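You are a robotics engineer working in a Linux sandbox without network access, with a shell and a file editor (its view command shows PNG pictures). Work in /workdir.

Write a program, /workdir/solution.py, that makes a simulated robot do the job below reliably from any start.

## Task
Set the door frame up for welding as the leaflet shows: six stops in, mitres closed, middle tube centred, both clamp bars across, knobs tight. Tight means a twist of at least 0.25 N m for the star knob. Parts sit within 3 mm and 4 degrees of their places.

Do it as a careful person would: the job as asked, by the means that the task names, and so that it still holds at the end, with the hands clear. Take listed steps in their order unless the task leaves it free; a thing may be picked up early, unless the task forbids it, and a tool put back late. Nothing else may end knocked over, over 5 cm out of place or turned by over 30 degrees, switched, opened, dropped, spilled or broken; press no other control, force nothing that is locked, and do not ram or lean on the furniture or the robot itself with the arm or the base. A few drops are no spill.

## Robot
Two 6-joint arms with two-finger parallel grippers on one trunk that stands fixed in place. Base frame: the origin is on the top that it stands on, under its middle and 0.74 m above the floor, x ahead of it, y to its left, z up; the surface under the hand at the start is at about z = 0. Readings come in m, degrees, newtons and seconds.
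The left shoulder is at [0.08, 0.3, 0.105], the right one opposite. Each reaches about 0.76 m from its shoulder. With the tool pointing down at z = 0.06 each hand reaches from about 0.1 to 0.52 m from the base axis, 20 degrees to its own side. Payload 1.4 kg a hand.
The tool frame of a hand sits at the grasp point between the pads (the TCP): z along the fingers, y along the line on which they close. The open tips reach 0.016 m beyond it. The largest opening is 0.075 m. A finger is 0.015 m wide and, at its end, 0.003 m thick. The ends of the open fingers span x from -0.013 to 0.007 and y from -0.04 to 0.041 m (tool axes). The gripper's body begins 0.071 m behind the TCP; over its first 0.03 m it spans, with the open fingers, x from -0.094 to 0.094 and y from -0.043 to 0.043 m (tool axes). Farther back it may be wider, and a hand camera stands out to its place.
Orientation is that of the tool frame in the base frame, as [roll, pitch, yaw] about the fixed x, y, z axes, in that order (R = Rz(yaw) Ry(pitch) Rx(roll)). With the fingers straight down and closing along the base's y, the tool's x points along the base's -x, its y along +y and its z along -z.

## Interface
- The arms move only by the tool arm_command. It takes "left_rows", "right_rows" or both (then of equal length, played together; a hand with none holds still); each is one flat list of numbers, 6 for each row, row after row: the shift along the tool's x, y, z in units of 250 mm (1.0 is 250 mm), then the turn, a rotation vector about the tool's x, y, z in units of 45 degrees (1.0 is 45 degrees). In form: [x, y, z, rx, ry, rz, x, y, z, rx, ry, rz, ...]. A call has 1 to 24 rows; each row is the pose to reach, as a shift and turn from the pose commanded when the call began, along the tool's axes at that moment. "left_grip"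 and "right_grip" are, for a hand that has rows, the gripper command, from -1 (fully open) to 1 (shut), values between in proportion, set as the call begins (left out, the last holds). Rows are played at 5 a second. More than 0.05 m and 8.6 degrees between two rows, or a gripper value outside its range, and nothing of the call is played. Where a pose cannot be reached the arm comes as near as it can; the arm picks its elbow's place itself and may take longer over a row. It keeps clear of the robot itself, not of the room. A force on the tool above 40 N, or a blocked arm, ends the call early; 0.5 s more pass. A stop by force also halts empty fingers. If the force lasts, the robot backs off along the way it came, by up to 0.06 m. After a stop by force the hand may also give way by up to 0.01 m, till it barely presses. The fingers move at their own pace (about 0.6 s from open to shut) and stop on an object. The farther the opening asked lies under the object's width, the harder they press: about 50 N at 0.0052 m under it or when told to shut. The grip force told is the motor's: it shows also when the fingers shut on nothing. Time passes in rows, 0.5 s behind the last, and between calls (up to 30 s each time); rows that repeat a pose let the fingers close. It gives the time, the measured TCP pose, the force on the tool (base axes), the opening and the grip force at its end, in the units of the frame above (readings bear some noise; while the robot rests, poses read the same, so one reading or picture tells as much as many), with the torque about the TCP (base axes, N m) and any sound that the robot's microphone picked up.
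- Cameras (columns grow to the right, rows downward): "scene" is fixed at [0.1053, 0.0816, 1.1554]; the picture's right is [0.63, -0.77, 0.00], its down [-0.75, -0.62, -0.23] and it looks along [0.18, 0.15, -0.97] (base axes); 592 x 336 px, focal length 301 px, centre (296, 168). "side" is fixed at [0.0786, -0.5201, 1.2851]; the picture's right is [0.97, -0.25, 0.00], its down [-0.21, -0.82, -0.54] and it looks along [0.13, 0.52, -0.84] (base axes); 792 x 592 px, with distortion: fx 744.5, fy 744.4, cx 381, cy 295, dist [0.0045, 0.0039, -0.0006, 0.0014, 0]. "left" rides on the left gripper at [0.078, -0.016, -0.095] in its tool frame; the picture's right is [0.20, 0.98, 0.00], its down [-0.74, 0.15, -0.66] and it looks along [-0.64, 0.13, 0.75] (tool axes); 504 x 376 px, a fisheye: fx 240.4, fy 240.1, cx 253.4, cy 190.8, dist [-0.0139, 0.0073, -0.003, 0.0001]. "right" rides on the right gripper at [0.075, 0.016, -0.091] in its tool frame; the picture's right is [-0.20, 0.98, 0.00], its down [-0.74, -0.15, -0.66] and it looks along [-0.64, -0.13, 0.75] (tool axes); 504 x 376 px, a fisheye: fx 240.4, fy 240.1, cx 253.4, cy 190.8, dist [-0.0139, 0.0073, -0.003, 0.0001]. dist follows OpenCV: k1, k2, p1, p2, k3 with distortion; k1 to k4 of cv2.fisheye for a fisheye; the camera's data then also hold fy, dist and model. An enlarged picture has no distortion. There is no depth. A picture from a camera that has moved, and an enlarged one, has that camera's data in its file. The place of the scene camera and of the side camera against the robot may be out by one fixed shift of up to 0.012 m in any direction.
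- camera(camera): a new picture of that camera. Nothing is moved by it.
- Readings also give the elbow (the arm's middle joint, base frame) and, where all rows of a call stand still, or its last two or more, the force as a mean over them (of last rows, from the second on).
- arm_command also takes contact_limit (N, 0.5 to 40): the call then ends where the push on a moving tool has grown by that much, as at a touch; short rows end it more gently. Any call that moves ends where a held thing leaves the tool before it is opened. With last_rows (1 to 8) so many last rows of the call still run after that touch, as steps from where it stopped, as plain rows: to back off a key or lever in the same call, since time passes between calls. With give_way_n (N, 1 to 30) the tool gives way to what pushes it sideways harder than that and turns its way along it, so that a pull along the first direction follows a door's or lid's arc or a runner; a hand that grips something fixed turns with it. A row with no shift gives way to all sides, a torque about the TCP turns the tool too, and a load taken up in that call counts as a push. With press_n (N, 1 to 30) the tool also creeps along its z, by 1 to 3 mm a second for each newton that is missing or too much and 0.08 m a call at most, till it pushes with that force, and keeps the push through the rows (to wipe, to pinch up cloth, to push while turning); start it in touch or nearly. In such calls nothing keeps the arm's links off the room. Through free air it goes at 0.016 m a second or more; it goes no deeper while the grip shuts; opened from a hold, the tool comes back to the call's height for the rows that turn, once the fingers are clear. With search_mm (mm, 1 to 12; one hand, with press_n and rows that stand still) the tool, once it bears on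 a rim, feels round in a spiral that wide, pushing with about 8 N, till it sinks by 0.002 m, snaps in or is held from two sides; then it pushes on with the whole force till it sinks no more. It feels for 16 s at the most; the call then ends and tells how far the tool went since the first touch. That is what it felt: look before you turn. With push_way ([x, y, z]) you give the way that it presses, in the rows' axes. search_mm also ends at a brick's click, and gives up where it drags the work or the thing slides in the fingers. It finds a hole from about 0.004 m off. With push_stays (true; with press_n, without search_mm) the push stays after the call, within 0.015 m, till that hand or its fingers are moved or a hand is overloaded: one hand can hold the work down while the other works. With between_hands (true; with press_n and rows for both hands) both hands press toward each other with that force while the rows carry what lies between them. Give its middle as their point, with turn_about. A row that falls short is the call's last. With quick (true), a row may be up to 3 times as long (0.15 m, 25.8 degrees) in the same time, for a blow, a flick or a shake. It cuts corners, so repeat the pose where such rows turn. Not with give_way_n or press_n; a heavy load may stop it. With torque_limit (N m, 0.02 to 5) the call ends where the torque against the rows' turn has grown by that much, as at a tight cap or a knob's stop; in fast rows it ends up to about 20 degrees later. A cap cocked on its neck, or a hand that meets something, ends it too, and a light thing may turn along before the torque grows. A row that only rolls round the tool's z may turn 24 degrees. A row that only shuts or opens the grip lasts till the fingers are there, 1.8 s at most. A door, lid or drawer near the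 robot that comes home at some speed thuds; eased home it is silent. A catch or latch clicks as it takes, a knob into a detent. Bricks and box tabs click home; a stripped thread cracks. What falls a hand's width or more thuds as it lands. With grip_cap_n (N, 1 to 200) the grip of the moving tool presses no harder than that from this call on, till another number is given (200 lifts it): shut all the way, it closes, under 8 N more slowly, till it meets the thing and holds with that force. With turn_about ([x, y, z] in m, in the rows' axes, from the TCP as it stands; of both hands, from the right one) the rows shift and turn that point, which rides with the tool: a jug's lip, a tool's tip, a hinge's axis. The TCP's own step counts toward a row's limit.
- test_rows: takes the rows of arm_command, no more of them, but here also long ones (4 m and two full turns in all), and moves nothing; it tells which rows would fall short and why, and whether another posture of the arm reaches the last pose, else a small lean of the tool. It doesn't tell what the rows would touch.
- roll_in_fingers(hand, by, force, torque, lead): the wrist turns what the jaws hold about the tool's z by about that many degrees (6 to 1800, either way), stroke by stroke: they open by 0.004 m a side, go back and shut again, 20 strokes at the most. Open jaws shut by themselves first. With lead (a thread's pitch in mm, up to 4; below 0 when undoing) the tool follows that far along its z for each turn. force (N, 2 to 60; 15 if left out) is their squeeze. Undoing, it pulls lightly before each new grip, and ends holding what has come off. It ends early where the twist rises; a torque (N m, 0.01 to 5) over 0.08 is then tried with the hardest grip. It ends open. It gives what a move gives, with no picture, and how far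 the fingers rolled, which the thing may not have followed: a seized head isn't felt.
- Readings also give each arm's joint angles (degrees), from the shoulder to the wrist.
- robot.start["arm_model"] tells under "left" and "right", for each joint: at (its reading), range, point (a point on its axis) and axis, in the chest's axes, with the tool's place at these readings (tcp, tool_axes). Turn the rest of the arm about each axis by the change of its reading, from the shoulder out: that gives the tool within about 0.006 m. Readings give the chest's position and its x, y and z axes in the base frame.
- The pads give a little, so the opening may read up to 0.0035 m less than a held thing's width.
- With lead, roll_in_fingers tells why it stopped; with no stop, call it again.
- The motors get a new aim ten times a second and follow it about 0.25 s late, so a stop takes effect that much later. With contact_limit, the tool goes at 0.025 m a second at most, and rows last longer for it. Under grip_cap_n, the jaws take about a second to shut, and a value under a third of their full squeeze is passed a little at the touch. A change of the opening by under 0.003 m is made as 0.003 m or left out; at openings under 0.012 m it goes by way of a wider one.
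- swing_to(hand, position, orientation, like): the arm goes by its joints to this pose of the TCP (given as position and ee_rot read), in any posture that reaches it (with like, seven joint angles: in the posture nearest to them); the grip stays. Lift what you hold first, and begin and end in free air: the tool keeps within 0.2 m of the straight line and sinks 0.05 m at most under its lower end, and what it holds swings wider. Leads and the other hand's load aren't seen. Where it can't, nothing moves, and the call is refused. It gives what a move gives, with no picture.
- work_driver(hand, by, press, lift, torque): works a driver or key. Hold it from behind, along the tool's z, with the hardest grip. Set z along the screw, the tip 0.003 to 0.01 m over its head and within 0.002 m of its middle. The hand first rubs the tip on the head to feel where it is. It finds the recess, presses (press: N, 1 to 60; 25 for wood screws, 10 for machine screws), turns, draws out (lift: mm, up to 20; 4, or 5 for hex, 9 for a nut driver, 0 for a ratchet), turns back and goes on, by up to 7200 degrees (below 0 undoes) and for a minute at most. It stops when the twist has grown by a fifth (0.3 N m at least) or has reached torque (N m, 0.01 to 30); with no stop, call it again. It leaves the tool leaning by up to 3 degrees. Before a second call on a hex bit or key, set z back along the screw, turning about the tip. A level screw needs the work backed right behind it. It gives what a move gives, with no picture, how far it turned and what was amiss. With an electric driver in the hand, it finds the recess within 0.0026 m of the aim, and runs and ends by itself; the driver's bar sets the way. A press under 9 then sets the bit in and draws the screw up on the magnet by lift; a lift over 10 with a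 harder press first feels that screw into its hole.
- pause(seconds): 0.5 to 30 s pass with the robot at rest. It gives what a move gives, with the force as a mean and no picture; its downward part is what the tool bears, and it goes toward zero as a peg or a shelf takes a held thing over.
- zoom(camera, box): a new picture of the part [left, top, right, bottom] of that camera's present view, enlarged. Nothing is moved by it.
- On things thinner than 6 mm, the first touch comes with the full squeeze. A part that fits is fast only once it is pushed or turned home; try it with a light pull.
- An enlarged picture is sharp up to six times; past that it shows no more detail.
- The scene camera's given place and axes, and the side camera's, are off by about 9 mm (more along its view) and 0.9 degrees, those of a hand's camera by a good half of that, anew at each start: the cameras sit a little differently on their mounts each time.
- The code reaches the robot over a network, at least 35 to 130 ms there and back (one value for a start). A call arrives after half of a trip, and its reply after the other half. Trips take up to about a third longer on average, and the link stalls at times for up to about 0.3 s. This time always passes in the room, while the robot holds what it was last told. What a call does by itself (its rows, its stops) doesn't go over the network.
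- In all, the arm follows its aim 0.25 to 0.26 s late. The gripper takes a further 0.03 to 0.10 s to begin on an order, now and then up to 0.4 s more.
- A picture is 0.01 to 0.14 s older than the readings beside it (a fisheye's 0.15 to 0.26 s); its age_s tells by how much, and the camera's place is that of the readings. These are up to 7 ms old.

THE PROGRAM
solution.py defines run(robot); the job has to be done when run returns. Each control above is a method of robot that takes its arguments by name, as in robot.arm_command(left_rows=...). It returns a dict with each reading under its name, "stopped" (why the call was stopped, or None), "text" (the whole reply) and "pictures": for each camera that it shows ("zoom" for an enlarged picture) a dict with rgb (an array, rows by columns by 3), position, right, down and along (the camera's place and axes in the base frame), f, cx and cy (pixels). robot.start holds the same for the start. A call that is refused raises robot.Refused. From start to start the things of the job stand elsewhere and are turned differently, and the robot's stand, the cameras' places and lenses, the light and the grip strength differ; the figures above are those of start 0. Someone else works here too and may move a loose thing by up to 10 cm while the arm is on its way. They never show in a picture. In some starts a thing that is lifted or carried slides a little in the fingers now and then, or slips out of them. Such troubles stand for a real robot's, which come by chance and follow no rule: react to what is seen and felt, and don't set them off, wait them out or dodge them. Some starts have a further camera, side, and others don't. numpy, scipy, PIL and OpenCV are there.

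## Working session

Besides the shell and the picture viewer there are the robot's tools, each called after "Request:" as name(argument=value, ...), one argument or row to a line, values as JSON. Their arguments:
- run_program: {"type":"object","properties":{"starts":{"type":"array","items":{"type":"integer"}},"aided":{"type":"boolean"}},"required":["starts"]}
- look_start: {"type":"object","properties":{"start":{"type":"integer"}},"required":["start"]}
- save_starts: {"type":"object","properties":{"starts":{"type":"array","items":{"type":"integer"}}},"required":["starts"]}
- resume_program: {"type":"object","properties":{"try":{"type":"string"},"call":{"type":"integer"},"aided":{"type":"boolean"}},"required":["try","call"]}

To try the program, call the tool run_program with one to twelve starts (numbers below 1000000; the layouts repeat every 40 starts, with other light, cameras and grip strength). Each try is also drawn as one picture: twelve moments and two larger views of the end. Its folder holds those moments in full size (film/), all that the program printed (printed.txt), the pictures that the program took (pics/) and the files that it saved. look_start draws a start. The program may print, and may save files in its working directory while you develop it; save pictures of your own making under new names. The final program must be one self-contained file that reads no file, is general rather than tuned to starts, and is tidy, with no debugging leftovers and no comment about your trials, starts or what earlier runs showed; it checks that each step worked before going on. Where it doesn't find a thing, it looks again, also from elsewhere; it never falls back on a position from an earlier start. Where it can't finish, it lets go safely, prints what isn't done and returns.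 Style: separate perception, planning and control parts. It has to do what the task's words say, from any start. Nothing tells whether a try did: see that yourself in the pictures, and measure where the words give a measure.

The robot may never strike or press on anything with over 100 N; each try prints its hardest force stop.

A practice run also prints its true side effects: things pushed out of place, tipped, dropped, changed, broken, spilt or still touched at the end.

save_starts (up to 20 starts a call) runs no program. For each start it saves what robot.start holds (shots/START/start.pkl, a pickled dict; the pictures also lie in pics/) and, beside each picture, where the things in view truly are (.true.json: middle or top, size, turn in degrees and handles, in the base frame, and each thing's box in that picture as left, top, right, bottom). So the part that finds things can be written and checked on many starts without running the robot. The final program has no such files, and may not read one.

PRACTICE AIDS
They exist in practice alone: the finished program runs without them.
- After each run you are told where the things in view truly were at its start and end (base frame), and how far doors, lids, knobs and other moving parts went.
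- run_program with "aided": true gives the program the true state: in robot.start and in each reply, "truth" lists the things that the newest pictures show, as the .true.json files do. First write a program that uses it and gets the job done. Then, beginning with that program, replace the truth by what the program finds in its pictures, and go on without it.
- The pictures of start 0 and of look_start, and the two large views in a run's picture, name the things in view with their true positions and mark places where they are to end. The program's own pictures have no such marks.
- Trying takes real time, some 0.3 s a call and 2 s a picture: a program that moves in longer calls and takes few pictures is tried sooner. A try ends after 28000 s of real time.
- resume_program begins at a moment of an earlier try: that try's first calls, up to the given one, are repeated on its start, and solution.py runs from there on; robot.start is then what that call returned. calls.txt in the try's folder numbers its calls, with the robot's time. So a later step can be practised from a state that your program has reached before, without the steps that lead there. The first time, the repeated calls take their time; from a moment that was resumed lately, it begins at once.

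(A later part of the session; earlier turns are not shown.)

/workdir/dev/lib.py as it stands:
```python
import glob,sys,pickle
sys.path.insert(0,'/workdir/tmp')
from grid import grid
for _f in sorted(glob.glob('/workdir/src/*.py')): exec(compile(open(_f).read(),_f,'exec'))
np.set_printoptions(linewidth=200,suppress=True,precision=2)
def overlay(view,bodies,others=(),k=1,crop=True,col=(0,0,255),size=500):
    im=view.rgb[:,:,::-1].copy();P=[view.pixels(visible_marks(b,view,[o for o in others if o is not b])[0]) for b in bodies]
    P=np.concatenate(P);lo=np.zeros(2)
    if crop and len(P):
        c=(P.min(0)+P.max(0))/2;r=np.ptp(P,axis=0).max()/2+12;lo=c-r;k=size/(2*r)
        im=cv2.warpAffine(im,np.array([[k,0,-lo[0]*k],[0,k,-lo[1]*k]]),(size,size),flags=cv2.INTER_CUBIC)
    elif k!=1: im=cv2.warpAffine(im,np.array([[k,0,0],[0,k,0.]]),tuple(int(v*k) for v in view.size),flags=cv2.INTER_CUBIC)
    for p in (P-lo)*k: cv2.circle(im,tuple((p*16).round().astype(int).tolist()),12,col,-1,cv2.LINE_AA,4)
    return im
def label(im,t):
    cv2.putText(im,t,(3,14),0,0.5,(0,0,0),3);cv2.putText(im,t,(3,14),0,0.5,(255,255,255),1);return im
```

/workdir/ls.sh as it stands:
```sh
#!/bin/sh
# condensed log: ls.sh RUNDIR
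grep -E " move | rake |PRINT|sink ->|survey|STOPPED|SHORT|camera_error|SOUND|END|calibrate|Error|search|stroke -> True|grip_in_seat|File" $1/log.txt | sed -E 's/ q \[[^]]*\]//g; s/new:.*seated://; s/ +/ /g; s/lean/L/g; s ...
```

```bash
cd /workdir && cat src/05_shape.py src/30_view.py src/31_fit.py
```

```text
def oblong(x_from, x_to, y_from, y_to):
    return np.array([[x_from, y_from], [x_to, y_from], [x_to, y_to], [x_from, y_to]], float)


class Solid:
    """The convex hull of some points."""

    def __init__(self, points):
        hull = ConvexHull(points.reshape(-1, 3))
        self.corners, self.triangles = hull.points[hull.vertices], hull.points[hull.simplices]
        self.low, self.high = hull.min_bound, hull.max_bound
        box = np.c_[np.r_[-np.eye(3), np.eye(3)], np.r_[self.low, -self.high]]
        self.planes = np.unique(np.r_[hull.equations, box].round(6), axis=0)

    def distance(self, points):
        """How far points lie outside, at least; negative inside."""
        return (points @ self.planes[:, :3].T + self.planes[:, 3]).max(-1)

    def crossing(self, points, ways):
        """How far along rays from points enter and leave it; a ray that leaves first misses it."""
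        outside = points @ self.planes[:, :3].T + self.planes[:, 3]
        slope = ways @ self.planes[:, :3].T + 1e-9
        return np.where(slope < 0, -outside / slope, 0).max(1), np.where(slope > 0, -outside / slope, 1e3).min(1)

    def hides(self, eye, points):
        """Whether the sight lines to the points cut through more than the skin."""
        enter, leave = self.crossing(points, unit(eye - points))
        return np.minimum(leave, norm(eye - points)) - enter > 2.5 * MM


def loft(*levels):
    """Outlines (anticlockwise; clockwise for a hole), each with its height, in millimetres."""
    return np.array([at_height(outline, z) for outline, z in levels]) * MM


def edge_marks(rings):
    """Marks along the edges of a loft: for each its place, its direction and the two faces' normals."""
    following = np.roll(rings, -1, 1)
    sides = unit(np.cross(following[:-1] - rings[1:], following[1:] - rings[:-1]))
    caps = unit(np.cross(rings, following).sum(1))[[0, -1]]
    caps *= np.sign(caps @ (rings[-1] - rings[0]).mean(0))[:, None] * [[-1], [1]]
    faces = np.concatenate([[0 * sides[0] + caps[0]], sides, [0 * sides[0] + caps[1]]])
    level_edges = np.stack([rings, following, faces[:-1], faces[1:]], 2)
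    upright_edges = np.stack([rings[:-1], rings[1:], np.roll(sides, 1, 1), sides], 2)
    marks = []
    for start, end, one, other in np.concatenate([level_edges, upright_edges]).reshape(-1, 4, 3):
        count = max(int(1.6 * (norm(end - start) / (2 * MM)) ** 0.7), 1)
        marks += [[start + (end - start) * (i + 0.5) / count, unit(end - start), one, other] for i in range(count)]
    return np.array(marks)


class Shape:
    """A rigid thing made of lofts, with holes that only show as edges."""

    def __init__(self, *lofts, holes=()):
        self.solids, self.lofts = [Solid(rings) for rings in lofts], [*lofts, *holes]
        self.corners = np.concatenate([solid.corners for solid in self.solids])
        self.reach = norm(self.corners).max()

    def marks(self):
        return np.concatenate([edge_marks(rings) for rings in self.lofts])

    def skin(self):
        """Points all over the surface, about 6 mm apart."""
        points = [self.corners]
        for triangle in np.concatenate([solid.triangles for solid in self.solids]):
            count = int(norm(triangle - np.roll(triangle, 1, 0)).max() / (4 * MM)) + 1
            shares = lattice(range(count + 1), range(count + 1)) / count
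            shares = shares[shares.sum(1) <= 1]
            points.append(triangle[0] + shares @ (triangle[1:] - triangle[0]))
        points = np.concatenate(points)
        return np.r_[self.corners, points[np.unique((points / (6 * MM)).round(), axis=0, return_index=True)[1]]]

    def edges_seen_from(self, eye):
        """The marks on outlines and on sharp creases that face an eye."""
        facing = (self.marks[:, 2:] * unit(eye - self.marks[:, :1])).sum(-1)
        outline = facing.prod(1) < 0
        crease = (facing > 0.15).all(1) & (angle_between(self.marks[:, 2], self.marks[:, 3]) > 35)
        return self.marks[outline | crease, :2]


class Body:
    """A shape at a pose."""

    def __init__(self, shape, at):
        self.shape, self.pose = shape, at

    @property
    def position(self):
        return self.pose[:3, 3]

    @property
    def corners(self):
        return apply(self.pose, self.shape.corners)

    def may_hide(self, eye, other):
        line = other.position - eye
        closest = eye + line * np.clip((self.position - eye) @ line / (line @ line), 0, 1)
        return norm(closest - self.position) < self.shape.reach + other.shape.reach

    def hides(self, eye, points):
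        local = apply(inverse(self.pose), np.r_[[eye], points])
        return np.any([solid.hides(local[0], local[1:]) for solid in self.shape.solids], 0)

    def top_over(self, points):
        """The height of its top at the places of some points; 0 beside it."""
        local = apply(inverse(self.pose), points * [1, 1, 0])
        crossings = [solid.crossing(local, self.pose[2, :3]) for solid in self.shape.solids]
        return np.max([np.where(leave > enter, leave, 0) for enter, leave in crossings], 0)

    def distance(self, points, limit):
        """How far points lie outside, up to a limit."""
        local = apply(inverse(self.pose), points)
        out = np.full(len(points), limit)
        for solid in self.shape.solids:
            near = ((local > solid.low - limit) & (local < solid.high + limit)).all(1)
            out[near] = np.minimum(out[near], solid.distance(local[near]))
        return out


# ======================================================================================
# Perception
# ======================================================================================

class View:
    """A picture with its camera. The pose's x is the picture's right, y its down, z its view."""

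    def __init__(self, picture, camera=None):
        self.picture, self.rgb = picture, picture['rgb']
        axes = np.stack([picture['right'], picture['down'], picture['along']], 1)
        self.given = pose(picture['position'], Rotation.from_matrix(axes).as_matrix())
        self.camera = self.given if camera is None else camera
        self.focal = np.array([picture['f'], picture.get('fy', picture['f'])])
        self.centre = np.array([picture['cx'], picture['cy']]) - 0.5
        self.size = np.array(self.rgb.shape[1::-1])
        self.fisheye = picture['dist'] if picture.get('model') == 'fisheye' else None

    @property
    def eye(self):
        return self.camera[:3, 3]

    def tones(self):
        """Brightness and two colour differences, against the picture's usual brightness."""
        rgb = cv2.GaussianBlur(self.rgb.astype(np.float32), (0, 0), 0.8) / (np.median(self.rgb) + 10)
        return (rgb @ np.array([[1, 3, 2], [1, -3, 2], [1, 0, -4]]) / 3).astype(np.float32)

    def _bend(self, angle):
        return np.polyval(np.r_[self.fisheye[::-1], 1], angle ** 2)

    def pixels(self, points):
        local = (points - self.eye) @ self.camera[:3, :3]
        if self.fisheye is None:
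            flat = local[..., :2] / np.maximum(local[..., 2:], 1e-3)
        else:
            angle = np.arctan2(norm(local[..., :2]), local[..., 2])
            flat = unit(local[..., :2]) * (angle * self._bend(angle))[..., None]
        return self.centre + self.focal * flat

    def rays(self, pixels):
        flat = (np.asarray(pixels, float) - self.centre) / self.focal
        if self.fisheye is None:
            return unit(at_height(flat, 1)) @ self.camera[:3, :3].T
        angle = norm(flat)
        for _ in range(3):
            angle = norm(flat) / self._bend(angle)
        local = np.concatenate([unit(flat) * np.sin(angle)[..., None], np.cos(angle)[..., None]], -1)
        return local @ self.camera[:3, :3].T

    def on_level(self, pixels, z):
        """Where the pixels' rays meet the level z."""
        rays = self.rays(pixels)
        return self.eye + rays * ((z - self.eye[2]) / np.minimum(rays[..., 2:], -1e-3))

    def shows(self, pixels, border=2):
        return ((pixels >= border) & (pixels <= self.size - 1 - border)).all(-1)

    def pixel_size(self, points):
        return norm(points - self.eye) / self.focal[0]


def sample(image, pixels):
    """Image values at pixels (rows x columns x 2)."""
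    pixels = pixels.astype(np.float32)
    return cv2.remap(image, pixels[..., 0], pixels[..., 1], cv2.INTER_LINEAR, borderMode=cv2.BORDER_REPLICATE)


def robust_solve(misses, spread, scale, rounds):
    """Gauss-Newton fit of unknowns with given spreads that plays down misses over scale.

    The function misses sets the unknowns as it goes. Returns its last result.
    """
    spread = np.asarray(spread, float)
    x, left = np.zeros(len(spread)), misses(0 * spread)
    for index in range(rounds):
        if index < 4:
            J = np.stack([misses(x + step) - left for step in np.diag(spread * 1e-3)], 1) * 1e3
        weight = 1 / (1 + (left / (scale * (20 if index == 0 else 1))) ** 2)
        x = x - spread * np.linalg.solve(J.T @ (J * weight[:, None]) + np.eye(len(x)), J.T @ (weight * left) + x / spread)
        left = misses(x)
    return left


def stitch(whole, tiles, scale):
    """One large picture from enlarged tiles of a camera's picture, evened out in brightness."""
    size = np.array(whole['rgb'].shape[1::-1]) * scale
    big = dict(whole, f=whole['f'] * scale, cx=whole['cx'] * scale, cy=whole['cy'] * scale)
    coarse = cv2.resize(whole['rgb'], tuple(size))
    big['rgb'] = coarse.copy()
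    for tile in tiles:
        ratio = big['f'] / tile['f']
        move = np.array([[ratio, 0, big['cx'] - 0.5 - ratio * (tile['cx'] - 0.5)],
                         [0, ratio, big['cy'] - 0.5 - ratio * (tile['cy'] - 0.5)]])
        placed = cv2.warpAffine(tile['rgb'], move, tuple(size), borderMode=cv2.BORDER_REPLICATE)
        covered = cv2.warpAffine(np.ones(tile['rgb'].shape[:2], np.uint8), move, tuple(size), flags=cv2.INTER_NEAREST) > 0
        gain = coarse[covered].mean(0) / placed[covered].mean(0)
        big['rgb'][covered] = np.minimum(placed[covered] * gain, 255)
    return big


# ---- fitting shapes to edges

def visible_marks(body, view, others):
    """Places and directions of the body's edge marks that a view should show."""
    marks = body.shape.edges_seen_from(apply(inverse(body.pose), view.eye[None])[0])
    points, ways = apply(body.pose, marks[:, 0]), marks[:, 1] @ body.pose[:3, :3].T
    keep = view.shows(view.pixels(points), 4)
    for other in [body, *others]:
        if keep.any() and other.may_hide(view.eye, body):
            keep[keep] = ~other.hides(view.eye, points[keep])
    return points[keep], ways[keep]


def unhidden(body, views, others):
    """The share of a body's edges in the views that other bodies leave free."""
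    free, whole = (sum(len(visible_marks(body, view, some)[0]) for view in views) for some in (others, ()))
    return free / max(whole, 1)


def edges_across(view, points, ways, reach):
    """Looks for edges on lines across marks. Returns the lines' directions, and offsets and strengths along them."""
    pixels = view.pixels(points)
    along = unit(view.pixels(points + 0.1 * MM * ways) - pixels)
    across = along[:, ::-1] * [1, -1]
    offsets = np.arange(-reach - 1.0, reach + 2)
    lines = pixels[:, None] + offsets[:, None] * across[:, None]
    left, middle, right = (sample(view.tones, lines + side * along[:, None]) for side in (-1.5, 0, 1.5))
    slope = norm(np.gradient(left + middle + right, axis=1)) / 3
    before, here, after = slope[:, :-2], slope[:, 1:-1], slope[:, 2:]
    clean = np.maximum(here - norm(right - left)[:, 1:-1] / 3, 0)
    strength = clean ** 2 / (clean ** 2 + 0.025 ** 2) * (here > before) * (here >= after) * view.shows(lines[:, 1:-1])
    exact = offsets[1:-1] + np.clip(0.5 * (before - after) / np.minimum(before + after - 2 * here, -1e-9), -0.5, 0.5)
    return across, exact, strength


def fit_body(body, views, spread, others=(), axes=np.eye(3), searches=1):
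    """Moves a body until its edges lie on those in the views.

    spread holds how far it may be out (m and degrees) along and about the given axes. Without
    searches it only snaps to edges near by. Returns the pose and the share of marks that found an edge.
    """
    spread = np.r_[spread[:3], np.radians(spread[3:])]
    frame = pose(body.position, axes)
    start = inverse(frame) @ body.pose

    def placed(x):
        return frame @ small_move(x * spread) @ start

    def measure(x, wide=False):
        """Edges on lines across the marks, and how the marks shift along these lines with the unknowns."""
        moved = Body(body.shape, placed(x))
        seen = [(view, *visible_marks(moved, view, others)) for view in views]
        seen = [entry for entry in seen if len(entry[1])]
        if sum(len(points) for _, points, _ in seen) < 12:
            raise Trouble('too little shows')
        nudged = np.array([placed(x + step) for step in 0.01 * np.eye(6)]) @ inverse(moved.pose)
        shifts = np.concatenate([view.pixels(apply(nudged, points)) - view.pixels(points) for view, points, _ in seen], 1) / 0.01
        swing = np.median(np.sqrt((shifts ** 2).sum((0, 2)) / 2))
        reach = int(np.clip(3.5 * swing, 8, 120)) if wide else 8
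        across, offsets, strength = map(np.concatenate, zip(*(edges_across(*entry, reach) for entry in seen)))
        J = (shifts * across).sum(-1).T
        return J, worth_of_marks(J), offsets, strength, swing

    def refined(x):
        for blurs in ((3, 2, 1.5), (1.5, 1.2, 1, 1)):
            x, share = snap(x, blurs, *measure(x)[:4])
        return x, share

    try:
        guesses = [np.zeros(6)]
        if searches:
            guesses = best_guesses(searches, *measure(guesses[0], wide=True))
        x, share = max(map(refined, guesses), key=lambda fit: fit[1] - 0.004 * fit[0] @ fit[0])
    except Trouble:
        return body.pose, 0.0
    return placed(x), share


def worth_of_marks(J):
    """Weights that let the few marks at a long thing's ends count against the many along its sides."""
    worth = np.ones(len(J))
    for _ in range(2):
        leverage = (J @ np.linalg.inv(J.T @ (J * worth[:, None]) + 30 * np.eye(6)) * J).sum(1)
        worth = np.clip(leverage / (leverage.mean() + 1e-12), 0.25, 4)
    return worth / worth.mean()


def best_guesses(searches, J, worth, offsets, strength, swing):
    """Random searches, narrowing in, for unlike moves that lay many marks on edges."""
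    rng, reach = np.random.default_rng(0), offsets.shape[1] // 2
    few = np.searchsorted(np.cumsum(worth), (np.arange(250) + 0.5) * worth.sum() / 250)
    J, strength, found = J[few], strength[few], []
    scatters = (1.3, 0.45, 0.15, 0.05)
    nearness = []
    for scatter in scatters:
        blur = max(0.22 * scatter * swing, 1.2)
        steps = np.arange(-int(2 * blur), int(2 * blur) + 1)
        nearness.append(grey_dilation(strength, structure=-(steps[None] / (2 * blur)) ** 2))
    for _ in range(searches):
        guesses = np.zeros((1, 6))
        for count, scatter, near in zip((4000, 1500, 1000, 600), scatters, nearness):
            guesses = np.r_[guesses, guesses[rng.integers(len(guesses), size=count)] + scatter * rng.normal(size=(count, 6))]
            places = np.clip((guesses @ J.T).round().astype(int) + reach, 0, 2 * reach)
            score = near[np.arange(len(J)), places].mean(1) - 0.004 * (guesses ** 2).sum(1)
            for earlier in found:
                score -= 0.3 * (abs((guesses - earlier) @ J.T).mean(1) < 2)
            guesses = guesses[np.argsort(-score)[:count // 60]]
        found.append(guesses[0])
    return found


def snap(x, blurs, J, worth, offsets, strength):
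    """Pulls each mark to the edges near it, by least squares. Returns the unknowns and the share of marks on an edge."""
    step = np.zeros(6)
    for blur in np.repeat(blurs, 3):
        pull = strength * np.exp(-0.5 * ((offsets - (J @ step)[:, None]) / blur) ** 2)
        total = pull.sum(1)
        weight = worth * total / (total + 0.3) / (blur ** 2 * 4)
        aim = (pull * offsets).sum(1) / (total + 1e-9)
        step = np.linalg.solve(J.T @ (J * weight[:, None]) + np.eye(6), J.T @ (weight * aim) - x)
    return x + step, (worth * (strength * (abs(offsets - (J @ step)[:, None]) < 1.5)).max(1)).mean()
```

```bash
cd /workdir && cat src/32_plate.py src/34_survey.py
```

```text
# ---- the plate and the rack

def dark_spots(view, z):
    """Pixels at the middles of dark round spots that have the size of a plate hole on the level z."""
    light = cv2.GaussianBlur(view.rgb.max(2).astype(np.float32), (0, 0), 0.8)
    span = int(0.03 * view.focal[0] / max(view.eye[2] - z, 0.1)) | 1
    around = cv2.morphologyEx(light, cv2.MORPH_CLOSE, np.ones((span, span), np.uint8))
    outlines, _ = cv2.findContours((light < 0.55 * around).astype(np.uint8), cv2.RETR_LIST, cv2.CHAIN_APPROX_NONE)
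    spots = []
    for outline in (o[:, 0] for o in outlines if len(o) >= 10):
        points = view.on_level(outline, z)
        middle = (points.min(0) + points.max(0)) / 2
        radius = norm(points - middle)
        if 4.5 * MM < radius.mean() < 11 * MM and radius.std() < 0.17 * radius.mean() and view.shows(outline).all():
            spots.append(view.pixels(middle))
    return np.array(spots).reshape(-1, 2)


def find_holes(points, holes):
    """The pose at which most of a pattern of holes falls on the points, or None. Its x points away from the robot."""
    gaps, best, found = points[:, None] - points, 0.6 * len(holes), None
    for i, j in np.argwhere(abs(norm(gaps) - norm(holes[1] - holes[0])) < 2.5 * MM)[:60]:
        for quarter in (0, 90):
            yaw = (heading(gaps[i, j]) + quarter + 90) % 180 - 90
            for place in pose(points[i]) @ turn(Z, yaw) @ pose(-holes):
                score = np.maximum(1 - (nearest(apply(place, holes), points)[1] / (9 * MM)) ** 4, 0).sum()
                if score > best:
                    best, found = score, place
    return found


def find_drilled(view, shape, holes, level, others=()):
    """The plate or the rack, found by its holes and fitted by its edges; None if it does not show."""
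    points = view.on_level(dark_spots(view, level), level)
    place = find_holes(points[clearance(points - MM * Z, others) > 0] if len(points) else points, holes)
    if place is None:
        return None
    place, share = fit_body(Body(shape, place), [view], [3 * MM, 3 * MM, 0, 0, 0, 1.5], others)
    return Body(shape, place) if share > 0.35 else None


def align_on_plate(views, world, shift, swing, others=(), searches=0):
    """Corrects the views' common camera by the plate's edges. Returns the correction and the share of edges found."""
    place, share = fit_body(world.plate, views, [shift] * 3 + [swing] * 3,
                            [*world.bodies(world.plate), *others], searches=searches)
    fix = world.plate.pose @ inverse(place)
    for view in views:
        view.camera = fix @ view.camera
    return fix, share


def match_holes(view, plate, error):
    """Turns and shifts a hand camera until the holes that it sees, out by up to an error, fit the plate.

    Returns how many holes fit.
    """
    spots, start, holes = dark_spots(view, PLATE_TOP), view.camera, apply(plate, HOLES)
    points = view.on_level(spots, PLATE_TOP)
    near = nearest(points, holes)[1] < 0.75 * error
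    spots, points = spots[near], points[near]
    best, found, count = 7, start, 0
    for seed in np.argsort(norm(points - view.eye))[:3]:
        for hole in holes[norm(holes - points[seed]) < error]:
            camera = view.camera = pose(hole - points[seed]) @ start
            for reach, tolerance in ((0.08, 0.016), (0.13, 0.012), (0.5, 0.008), (0.5, 0.004)):
                seen = view.on_level(spots, PLATE_TOP)
                index, distance = nearest(seen, holes)
                good = (distance < tolerance) & (norm(seen - hole) < reach)

                def misses(x):
                    view.camera = camera @ small_move(x)
                    return (view.pixels(holes[index[good]]) - spots[good]).ravel()

                robust_solve(misses, [0.01] * 3 + [0.06] * 3, 3, rounds=3)
                camera = view.camera
            score = good.sum() - 20 * norm(camera[:3, 3] - start[:3, 3])
            if score > best:
                best, found, count = score, camera, good.sum()
    view.camera = found
    return count


def calibrate(model, sightings, rest):
    """Fits an arm's joint zeros, its foot and its camera's mount to where its camera was seen to be.

    A sighting holds joint angles and the camera's pose. The TCP is taken to be nearly
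    as read at the joint angles rest. Returns the usual miss, in spreads.
    """
    q, cameras = map(np.array, zip(*sightings))
    mount = model.mount

    def misses(x):
        model.zero, model.foot, model.mount = x[:6], pose(x[6:9]), mount @ small_move(x[9:])
        errors = as_step(inverse(model.tool(q) @ model.mount) @ cameras) / np.repeat([0.8 * MM, np.radians(0.2)], 3)
        return np.r_[errors.ravel(), (model.tool(rest) - tool_pose(model.hand, rest))[:3, 3] / 0.015]

    spread = [1, 0.7, 0.8, 2.5, 2, 2] + [0.015] * 3 + [3.5 * MM] * 3 + [np.radians(0.4)] * 3
    return np.median(abs(robust_solve(misses, spread, 2.5, rounds=12)))


# ---- finding things on the table

def ramp(values, start, end):
    return np.clip((values - start) / (end - start), 0, 1).astype(np.float32)


class TableMap:
    """A view laid flat on a level just over the table, with its colours told apart against the wood's."""
    CELL, LEVEL = 2 * MM, 0.02
    LOW, HIGH = np.array([-0.1, -1.05]), np.array([0.95, 1.05])

    def __init__(self, view, table, slant=65):
        self.view = view
        xs, ys = (np.arange(low, high, self.CELL) for low, high in zip(self.LOW, self.HIGH))
        self.points = at_height(lattice(xs, ys), self.LEVEL).reshape(len(xs), len(ys), 3)
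        pixels = view.pixels(self.points)
        self.seen = view.shows(pixels) & (angle_between(view.eye - self.points, Z) < slant)
        tone = np.log(sample(cv2.GaussianBlur(view.rgb.astype(np.float32), (0, 0), 0.8), pixels) + 8)
        tone = tone @ np.array([[1, 0, 1 / 3], [-1, 1, 1 / 3], [0, -1, 1 / 3]], np.float32)
        self.on_table = self.inside(table) & self.seen
        usual = np.median(tone[self.on_table], 0) if self.on_table.any() else 0
        self.red, self.yellow, self.light = np.moveaxis(tone - usual, -1, 0)
        self.wood = self.seen & (abs(self.red) < 0.07) & (abs(self.yellow) < 0.1)

    def inside(self, outline):
        cells = np.clip((outline[:, :2] - self.LOW) / self.CELL, -1e4, 1e4)[:, ::-1].round().astype(np.int32)
        return cv2.fillConvexPoly(np.zeros(self.seen.shape, np.uint8), cv2.convexHull(cells), 1) > 0

    def covered_by(self, bodies):
        """The cells that show the bodies."""
        eye, covered = self.view.eye, np.zeros_like(self.seen)
        for body in bodies:
            for solid in body.shape.solids:
                rays = apply(body.pose, solid.corners) - eye
                covered |= self.inside(eye + rays * (self.LEVEL - eye[2]) / np.minimum(rays[:, 2:], -0.02))
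        return covered

    def colour(self, name, plate):
        """How much each cell has of a colour. Steel and dark things on the plate show only by their brightness."""
        if name == 'brass':
            return ramp(self.yellow, 0.08, 0.22)
        if name == 'red':
            return ramp(self.red, 0.15, 0.3)
        grey, on_plate = ramp(self.yellow, -0.08, -0.17) * ramp(self.red, 0.05, -0.03), self.covered_by([plate])
        lighter = self.light - (np.median(self.light[on_plate & self.seen]) if (on_plate & self.seen).any() else 0)
        if name == 'steel':
            return grey * np.where(on_plate, ramp(lighter, 0.05, 0.25), ramp(self.light, -0.45, -0.15))
        return grey * np.where(on_plate, ramp(lighter, -0.08, -0.25), ramp(self.light, 0.05, -0.15))

    def colour_of(self, part, world, others):
        """How much of its kind's colour shows at a part's place, where no higher part covers it."""
        higher = [other for other in world.parts if other.position[2] > part.position[2] + 5 * MM]
        cells = self.covered_by([part]) & ~self.covered_by([*others, *higher]) & self.seen
        return np.percentile(self.colour(part.kind.colour, world.plate)[cells], 60) if cells.any() else 0

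    def match(self, values, patches, yaws):
        """Correlates cell values with weighted oblongs at several yaws. Returns the best score and yaw of each cell."""
        half = int(max(abs(outline).max() for outline, _ in patches) * 1.1 / self.CELL) + 12
        scores = np.full(values.shape, -1, np.float32)
        best = np.zeros_like(scores)
        for yaw in yaws:
            kernel = np.zeros((2 * half + 1, 2 * half + 1), np.float32)
            for outline, weight in patches:
                corners = (apply(turn(Z, yaw), at_height(outline, 0))[:, 1::-1] / self.CELL + half) * 16
                patch = cv2.fillConvexPoly(0 * kernel, corners.round().astype(np.int32), 1, shift=4)
                kernel += weight * patch / patch.sum()
            score = cv2.filter2D(values, -1, kernel, borderType=cv2.BORDER_CONSTANT)
            best, scores = np.where(score > scores, yaw, best), np.maximum(score, scores)
        return scores, best


def find_table(flat, plate):
    """The outline of the wood round the plate."""
    wood = cv2.morphologyEx(flat.wood.astype(np.uint8), cv2.MORPH_OPEN, np.ones((9, 9), np.uint8))
    _, labels = cv2.connectedComponents(wood)
    near = (norm(flat.points - plate.position) < 0.35) & (wood > 0)
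    cells = np.isin(labels, np.flatnonzero(np.bincount(labels[near]) > 1000))
    points = flat.view.on_level(flat.view.pixels(flat.points[cells]), 0)
    return cv2.convexHull(points[:, :2].astype(np.float32))[:, 0].astype(float)


def find_leaflet(flat, world):
    """The leaflet, by the lower edge of its board on the wood; None if it does not show."""
    paper = np.where(flat.covered_by(world.bodies()) | ~flat.seen, 0.3, ~flat.wood).astype(np.float32)
    patches = [(oblong(5, 45, -200, 200), 1), (oblong(-30, -15, -200, 200), -0.4),
               (oblong(-15, 10, 220, 240), -0.3), (oblong(-15, 10, -240, -220), -0.3)]
    scores, yaws = flat.match(paper, [(outline * MM, weight) for outline, weight in patches], np.arange(-40, 41, 2.5))
    cell = np.unravel_index((scores * flat.on_table * (flat.points[..., 0] > 0.3)).argmax(), scores.shape)
    leaflet = Body(LEAFLET, pose(at_height(flat.points[cell][:2], 0)) @ turn(Z, yaws[cell]))
    leaflet.pose, _ = fit_body(leaflet, [flat.view], [8 * MM, 8 * MM, 0, 0, 0, 1.5], world.bodies())
    return leaflet if scores[cell] > 0.55 else None


def identify(kind, views, point, yaw, world, others):
    """Tries each way that a part may lie at a point seen in the views. Returns the best part and its share of edges."""
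    eye, best, found = views[0].eye, 0, (None, 0)
    for index, (rest, turns) in enumerate(kind.rests):
        for extra in turns:
            part = Part(kind, rest)
            for _ in range(3):
                height = part.position[2]
                spot = eye + (point - eye) * (height + 6 * MM - eye[2]) / (point[2] - eye[2])
                part.pose = world.laid_down(kind.shape, pose(spot) @ turn(Z, yaw + extra) @ rest)
                if abs(part.position[2] - height) < 3 * MM:
                    break
            swing = 10 if len(turns) > 2 else 2.5 * (kind is not STOP)
            part.pose, share = fit_body(part, views, [4 * MM, 4 * MM, 0.5 * MM, 0, 0, swing], others)
            score = (share - 0.25) * unhidden(part, views, others) - 0.05 * bool(index)
            if score > best:
                best, found = score, (part, share)
    return found


def find_parts(flat, world, kind, count, others, enlarge, least=0.4):
    """Up to count parts of a kind that are not yet in the world and show a least share of their edges, the surest first.

    The function enlarge gives sharper views of some points.
    """
    alike = [body for body in world.bodies(world.plate)
             if kind.colour != 'red' or body not in world.parts or body.kind is kind]
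    free = flat.on_table & ~flat.covered_by([*others, *alike])
    values = flat.colour(kind.colour, world.plate) * free
    x, y = kind.patch / 2 - MM
    gap, rim = (12 * MM if x > y else 5 * MM), 5 * MM
    patches = [(oblong(-x, x, -y, y), 1), (oblong(x + gap, x + gap + rim, -y, y), -0.35),
               (oblong(-x - gap - rim, -x - gap, -y, y), -0.35),
               (oblong(-x, x, y + rim, y + 2 * rim), -0.25), (oblong(-x, x, -y - 2 * rim, -y - rim), -0.25)]
    scores, yaws = flat.match(values, patches, np.arange(0, 180, 4) if x > y else (0, 45))
    found = []
    for _ in range(count + 3):
        cell = np.unravel_index(scores.argmax(), scores.shape)
        if scores[cell] < 0.25:
            break
        around = oblong(-x - 2 * y, x + 2 * y, -2 * y, 2 * y) if x > y else ring(2 * y)
        around = apply(pose(flat.points[cell]) @ turn(Z, yaws[cell]), at_height(around, 0))
        part, share = identify(kind, enlarge(around), flat.points[cell], yaws[cell], world, [*others, *world.bodies()])
        if share > least and clearance(part.position, world.parts) > 4 * MM:
            found.append((share + scores[cell], part))
        scores[flat.inside(around)] = 0
    return [part for _, part in sorted(found, key=lambda entry: -entry[0])[:count]]


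def find_furniture(view):
    """The world without its loose parts; corrects the view's camera by the plate. None if the plate does not show."""
    plate = find_drilled(view, PLATE, HOLES, PLATE_TOP)
    if plate is None:
        return None
    world = World(plate.pose)
    align_on_plate([view], world, 0.01, 0.6, searches=1)
    world.rack = find_drilled(view, RACK, RACK_HOLES, RACK_TOP, [world.plate])
    world.table = find_table(TableMap(view, world.table), world.plate)
    world.leaflet = find_leaflet(TableMap(view, world.table), world)
    world.wall = Body(WALL, pose(world.table[:, 0].max() * X))
    return world


def check_seats(views, flat, world, others):
    """Measures how the parts sit in their seats, forgets those that are gone and notes those that have come."""
    align_on_plate(views, world, 1 * MM, 0.05, others)
    for kind, seats in STEPS:
        known = {part.seat: part for part in world.of_kind(kind)}
        spread = {STOP: [MM, MM, 0, 0, 0, 0], KNOB: [MM, MM, 3 * MM, 0, 0, 15]}.get(kind, [2 * MM, 2 * MM, 0, 0, 0, 1.5])
        for name in seats:
            if name not in known and len(world.of_kind(kind)) == len(seats):
                continue
            seat = world.seat_pose(kind, name)
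            part = known.get(name) or Part(kind, seat)
            around = [*others, *world.bodies(part)]
            place, share = fit_body(part, views, spread, around, seat[:3, :3])
            colour = flat.colour_of(Part(kind, place), world, others)
            if name not in known and share > 0.5 and colour > 0.5:
                part.seat = name
                world.parts.append(part)
            elif name in known and share + colour < 0.75 and unhidden(part, views, around) > 0.3:
                world.parts.remove(part)
            if share > 0.4:
                part.pose = place if kind is not STOP else seat


def update_parts(view, world, others, enlarge):
    """Forgets the parts that are no longer where they were, and looks for all that are missing."""
    for part in world.loose():
        around = [*others, *world.bodies(part)]
        if unhidden(part, [view], around) > 0.5:
            part.pose, share = fit_body(part, [view], [1.5 * MM, 1.5 * MM, 0, 0, 0, 1.5], around)
            if share < 0.42:
                world.parts.remove(part)
    flat = TableMap(view, world.table)
    if world.settings or world.failures:
        frame = apply(world.plate.pose, at_height(oblong(-0.088, 0.088, -0.138, 0.138), 0.015))
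        check_seats(enlarge(frame), flat, world, others)
    for kind, seats in STEPS:
        missing = len(seats) - len(world.of_kind(kind))
        if missing > 0:
            world.parts += [part for part in find_parts(flat, world, kind, missing, others, enlarge)
                            if sum(norm(part.position - place) < 0.01 for place in world.empty_places) < 2]
```

```bash
cd /workdir && cat tmp/b2.py | cut -c1-220; cat tmp/sub.py; cat dev/tplan.py | cut -c1-240; ./ls.sh runs/030_start31 | tail -32; ./ls.sh runs/030_start4 | tail -40
```

```text
import re
def _resume(robot):
    job = Job(robot); out = []; rng = np.random.default_rng(int(robot.start['left_position'][0] * 1e4))
    for arm in job.arms.values():
        arm.anchor(); arm.follow([TUCKED, np.r_[PARKED[0], TUCKED[1:]], PARKED]); arm.anchor()
    FixedCamera(robot, 'scene').overview()
    for hand, arm in job.arms.items():
        arm.follow([np.r_[PARKED[0], TUCKED[1:]], TUCKED]); arm.anchor(); m = arm.model; bodies = [POLE, *trunks(job.models, hand)]
        for opening in (0.04, 0.056):
            arm.set_opening(opening); n = 0; skin = hand_shape(hand, round(opening / MM)).skin[::3]
            while n < 700:
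                p = rng.uniform([0.0, -0.55, 0.015], [0.42, 0.3, 0.1]) * [1, HANDS[hand], 1]; yaw = rng.uniform(0, 360)
                T = pose(p) @ turn(turn(Z, yaw)[:3, 0], 62 * rng.uniform() ** 1.3) @ turn(Z, rng.uniform(0, 360)) @ TOOL_DOWN
                q = m.solve(T)
                if joint_room(q, 6) < 2.5: continue
                c = min(clearance(apply(T, skin), bodies, .1).min(), clearance(m.links(q), bodies, .15).min() - LINK_RADIUS)
                if c < -0.005 or (c > 0.06 and rng.uniform() > .06): continue
                hi = m.solve(raised(T, .09)); hi = hi if joint_room(hi, 3) > 1 else q + 0.3 * (TUCKED - q) * [0, 1, 1, 1, 1, 0]
                Q = np.r_[np.linspace(arm.command, hi, 13)[1:], np.linspace(hi, q, 13)[1:]]
                rows = as_step(inverse(tool_pose(hand, arm.command)) @ tool_pose(hand, Q)) / np.repeat([0.25, np.pi / 4], 3)
                try: t = robot.test_rows(**{hand + '_rows': rows.ravel().tolist()})['text']
                except robot.Refused as e: t = 'REFUSED ' + str(e)
                out.append((hand, opening, Q, t)); n += 1
        arm.follow([np.r_[PARKED[0], TUCKED[1:]], PARKED]); arm.anchor()
    pickle.dump(out, open('self.pkl', 'wb'))
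def sub(f, a, b, n=1):
    s = open(f).read(); assert s.count(a) >= 1, (f, a); assert n != 1 or s.count(a) == 1, (f, a, s.count(a)); open(f, 'w').write(s.replace(a, b))
def between(f, a, b, new):
    s = open(f).read(); i = s.index(a); j = s.index(b, i); open(f, 'w').write(s[:i] + new + s[j:])
exec(open('/workdir/dev/lib.py').read())
import time,json
NAMES={'round stop':STOP,'long frame tube':LONG_TUBE,'short frame tube':SHORT_TUBE,'middle tube':MIDDLE_TUBE,'clamp bar':BAR,'star knob':KNOB}
def truth_pose(t):
    k=NAMES[t['name']];yaw=t['yaw']+{LONG_TUBE:180,SHORT_TUBE:180,BAR:90}.get(k,0)
    return pose(t['centre'])@turn(Z,yaw)@turn(Y,t['tilt'] if t['tilt']>45 else 0)
def layout(n):
    T={}
    for f in glob.glob(f'/workdir/shots/{n}/pics/*.true.json'):
        for t in json.load(open(f))['things']: T[t['name'],tuple(t['centre'])]=t
    S=pickle.load(open(f'/workdir/shots/{n}/start.pkl','rb'))
    PX,P=json.load(open('/workdir/tmp/plates.json'))[str(n)]
    w=World(pose([PX,P,PLATE_TOP]));w.rack=Body(RACK,pose([PX-.0555,P-.2895,RACK_TOP]))
    w.table=oblong(PX-.4,PX+.45,P-.65,P+.65);w.wall=Body(Shape(block(800,820,-1000,1000,0,120)),pose([PX-.35,0,0]))
    for t in T.values():
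        if t['name'] in NAMES: w.parts.append(Part(NAMES[t['name']],truth_pose(t)))
        elif 'leaflet' in t['name']: w.leaflet=Body(LEAFLET,pose([*t['centre'][:2],0])@turn(Z,t['yaw']+90)@pose([-.0965,0,0]))
    ms={}
    for h in HANDS:
        M=inverse(pose(S[h+'_position'],Rotation.from_euler('xyz',S[h+'_ee_rot'],degrees=True).as_matrix()))@View(S['pictures'][h]).given
        ms[h]=ArmModel(h,M)
    return w,ms
def simulate(w,ms,verbose=False):
    out=[];Q={h:PARKED.copy() for h in HANDS};worst=0
    for _ in range(45):
        t0=time.time();m=plan_next(w,ms);worst=max(worst,time.time()-t0)
        if isinstance(m,Kind):
            out.append('MISSING '+m.name); w.sought.add(m)
            if not w.loose(m): break
            continue
        if not m:
            if w.loose(): out.append('FAIL %s'%[(p.kind.name,p.position.round(3).tolist(),int(heading(p.pose[:3,0] if p.pose[2,2]>.5 else p.pose[:3,2]))) for p in w.loose()][:2])
            break
        if isinstance(m,Rake):
            M=ms[m.hand];d=(m.end-m.start)[:3,3];m.part.pose=pose(d-.01*unit(d))@m.part.pose
            out.append('RAKE%s%d/%d'%(m.hand[0].upper(),angle_between(m.start[:3,2],-Z),norm(d)*1e3))
            try: plan_path(Surroundings(w,ms,m.hand),PARKED,M.solve(raised(m.start,HOVER)),hand_shape(m.hand,0).skin[::4])
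            except Trouble: out.append('NOPATH0')
            continue
        a,b=m;h=a.hand;M=ms[h];p=a.site.part;kind=p.kind;stage=0
        try:
            q=M.solve(raised(a.tool,HOVER));pts=hand_shape(h,round(a.opening/MM)).skin[::4]
            plan_path(Surroundings(w,ms,h),PARKED,q,pts);q2=M.solve(raised(b.tool,HOVER));stage=1
            plan_path(Surroundings(w,ms,h,p),q,q2,np.r_[pts,apply(inverse(a.grasp),kind.shape.skin[::2])]);stage=2
            plan_path(Surroundings(w,ms,h,p),q2,PARKED,pts)
        except Trouble as e:
            out.append('NOPATH%d'%stage)
            if verbose: yield stage,a,b
        p.pose=b.at;p.seat=b.site.seat
        if p.seat and kind is KNOB: w.tight.add(p.seat)
        out.append('%s%s%d/%d%s%s'%(kind.name[0] if kind not in(SHORT_TUBE,KNOB) else 'hk'[kind is KNOB],h[0].upper(),angle_between(a.tool[:3,2],-Z),angle_between(b.tool[:3,2],-Z),'' if p.seat else '*','!'*(int(a.opening-a.width<.008)+int(b
    yield out,worst
if __name__=='__main__':
    for n in map(int,sys.argv[1:]):
        w,ms=layout(n);t0=time.time();out,worst=next(simulate(w,ms))
        print(n,'y%.2f'%w.plate.position[1],len(w.parts),'t%.0f/%.1f'%(time.time()-t0,worst),' '.join(out),flush=True)
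 946 774 SHORT left hand out of reach, approached as far as the arm can row 3 (row 3: the arm would meet the robot's body; short by 0.007 m and 0.0 degrees)
 947 775 PRINT Looking again: the arm falls short of a place.
 958 791 survey -> n=15 lon(-52.5 -0.3 0.2|0.7) lon(53.3 0.3 -0.1|0.7) sho(-0.0 -102.3 0.7|1.1) sho(-0.7 101.5 -0.3|0.8)
 958 791 move left middle tube  [195. 273. 10.] L 10 ==> left middle tube  [500. 280. 10.] L 10
 972 797 SHORT left hand out of reach, approached as far as the arm can row 3 (row 3: the arm would meet the robot's body; short by 0.004 m and 1.0 degrees)
 973 798 PRINT Looking again: the arm falls short of a place.
 983 814 survey -> n=15 lon(-52.5 -0.3 0.2|0.7) lon(53.3 0.2 -0.1|0.6) sho(-0.1 -102.3 0.7|1.1) sho(-0.6 101.5 -0.3|0.8)
 983 814 move left middle tube  [195. 273. 10.] L 10 ==> left middle tube  [500. 280. 10.] L 10
 997 820 SHORT left hand out of reach, approached as far as the arm can row 3 (row 3: the arm would meet the robot's body; short by 0.011 m and 0.0 degrees)
 998 821 PRINT Looking again: the arm falls short of a place.
 1008 837 survey -> n=15 lon(-52.5 -0.3 0.2|0.7) lon(53.3 0.3 -0.1|0.7) sho(-0.0 -102.3 0.7|1.1) sho(-0.6 101.5 -0.3|0.8)
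 1008 837 move left middle tube  [195. 273. 10.] L 10 ==> left middle tube  [500. 280. 10.] L 10
 1022 843 SHORT left hand out of reach, approached as far as the arm can row 2 (row 2: the arm would meet the robot's body; short by 0.003 m and 0.0 degrees)
 1023 844 PRINT Looking again: the arm falls short of a place.
 1034 860 survey -> n=15 lon(-52.5 -0.3 0.2|0.7) lon(53.3 0.3 -0.2|0.7) sho(-0.1 -102.3 0.7|1.1) sho(-0.7 101.5 -0.3|0.8)
 1034 860 move left middle tube  [195. 273. 10.] L 10 ==> left middle tube  [500. 280. 10.] L 10
 1048 866 SHORT left hand out of reach, approached as far as the arm can row 3 (row 3: the arm would meet the robot's body; short by 0.009 m and 0.0 degrees)
 1048 867 PRINT Looking again: the arm falls short of a place.
 1059 883 survey -> n=15 lon(-52.5 -0.3 0.2|0.7) lon(53.3 0.3 -0.1|0.6) sho(-0.1 -102.3 0.7|1.1) sho(-0.7 101.5 -0.3|0.8)
 1059 883 move left middle tube  [195. 273. 10.] L 10 ==> left middle tube  [500. 280. 10.] L 10
 1073 889 SHORT left hand out of reach, approached as far as the arm can row 4 (row 4: the arm would meet the robot's body; short by 0.011 m and 0.0 degrees)
 1074 890 PRINT Looking again: the arm falls short of a place.
 1084 906 survey -> n=15 lon(-52.5 -0.3 0.1|0.7) lon(53.2 0.3 -0.1|0.6) sho(-0.1 -102.3 0.7|1.1) sho(-0.6 101.5 -0.3|0.8)
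 1084 906 move left middle tube  [195. 273. 10.] L 10 ==> left middle tube  [500. 280. 10.] L 10
 1098 912 SHORT left hand out of reach, approached as far as the arm can row 4 (row 4: the arm would meet the robot's body; short by 0.01 m and 0.0 degrees)
 1099 913 PRINT Looking again: the arm falls short of a place.
 1110 929 survey -> n=15 lon(-52.5 -0.3 0.2|0.7) lon(53.3 0.2 -0.1|0.6) sho(-0.1 -102.3 0.7|1.1) sho(-0.7 101.5 -0.3|0.8)
 1110 929 move left middle tube  [195. 273. 10.] L 10 ==> left middle tube  [500. 280. 10.] L 10
 1124 935 SHORT left hand out of reach, approached as far as the arm can row 4 (row 4: the arm would meet the robot's body; short by 0.011 m and 0.0 degrees)
 1125 936 PRINT Looking again: the arm falls short of a place.
 1135 940 PRINT Not done: no middle tube at the middle; no clamp bar at the left stud; no clamp bar at the right stud; no star knob at the left stud; no star knob at the 
 1135 940 END real 714 cpu 87
 358 267 survey -> n=15 
 358 267 move left stop  [114. -73. 20.] L 0 ==> left stop B4 at [417. 329. 30.] L 0
 411 302 sink -> True
 423 318 survey -> n=15 
 423 318 move right stop  [ 497. -123. 21.] L 5 ==> right stop F2 at [318. 129. 30.] L 5
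 469 348 sink -> True
 485 365 survey -> n=15 
 485 365 move left stop  [ 94. 179. 12.] L 35 ==> left stop A3 at [367. 379. 30.] L 55
 510 369 SHORT left hand out of reach, approached as far as the arm can row 12 (row 12: the arm would meet the robot's body; short by 0.014 m and 5.0 degrees)
 511 370 PRINT Looking again: the arm falls short of a place.
 525 386 survey -> n=15 
 525 386 move left stop  [ 94. 179. 12.] L 35 ==> left stop A3 at [367. 379. 30.] L 55
 550 390 SHORT left hand out of reach, approached as far as the arm can row 11 (row 11: the arm would meet the robot's body; short by 0.014 m and 5.0 degrees)
 551 391 PRINT Looking again: the arm falls short of a place.
 564 407 survey -> n=15 
 564 407 move right stop  [ 94. 179. 12.] L 45 ==> right stop  [200. -80. 20.] L 45
 580 411 SHORT right hand out of reach, approached as far as the arm can row 15 (row 15: the arm would meet the robot's body; short by 0.014 m and 3.0 degrees)
 580 412 PRINT Looking again: the arm falls short of a place.
 595 428 survey -> n=15 
 595 428 move left stop  [ 94. 179. 12.] L 35 ==> left stop A3 at [367. 379. 30.] L 55
 622 434 SHORT left hand out of reach, approached as far as the arm can row 12 (row 12: the arm would meet the robot's body; short by 0.013 m and 4.0 degrees)
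 623 435 PRINT Looking again: the arm falls short of a place.
 637 451 survey -> n=15 
 637 451 move right stop  [ 94. 179. 12.] L 45 ==> right stop  [200. -80. 20.] L 45
 652 455 SHORT right hand out of reach, approached as far as the arm can row 15 (row 15: the arm would meet the robot's body; short by 0.014 m and 3.0 degrees)
 652 456 PRINT Looking again: the arm falls short of a place.
 667 472 survey -> n=15 
 667 472 move left stop  [ 94. 179. 12.] L 35 ==> left stop A3 at [367. 379. 30.] L 55
 697 478 SHORT left hand out of reach, approached as far as the arm can row 12 (row 12: the arm would meet the robot's body; short by 0.013 m and 4.0 degrees)
 698 479 PRINT Looking again: the arm falls short of a place.
 712 495 survey -> n=15 
 712 495 move right stop  [ 94. 179. 12.] L 45 ==> right stop  [200. -80. 20.] L 45
 727 499 SHORT right hand out of reach, approached as far as the arm can row 15 (row 15: the arm would meet the robot's body; short by 0.014 m and 3.0 degrees)
 727 500 PRINT Looking again: the arm falls short of a place.
 742 516 survey -> n=15 
 742 516 move left stop  [ 94. 179. 12.] L 35 ==> left stop A3 at [367. 379. 30.] L 55
 771 522 SHORT left hand out of reach, approached as far as the arm can row 12 (row 12: the arm would meet the robot's body; short by 0.012 m and 4.0 degrees)
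 772 523 PRINT Looking again: the arm falls short of a place.
 786 528 PRINT Not done: no stop at A3; no long tube at row 4; no long tube at row 1; no short tube at column A; no short tube at column F; no middle tube at the middle; 
 786 528 END real 583 cpu 125
```

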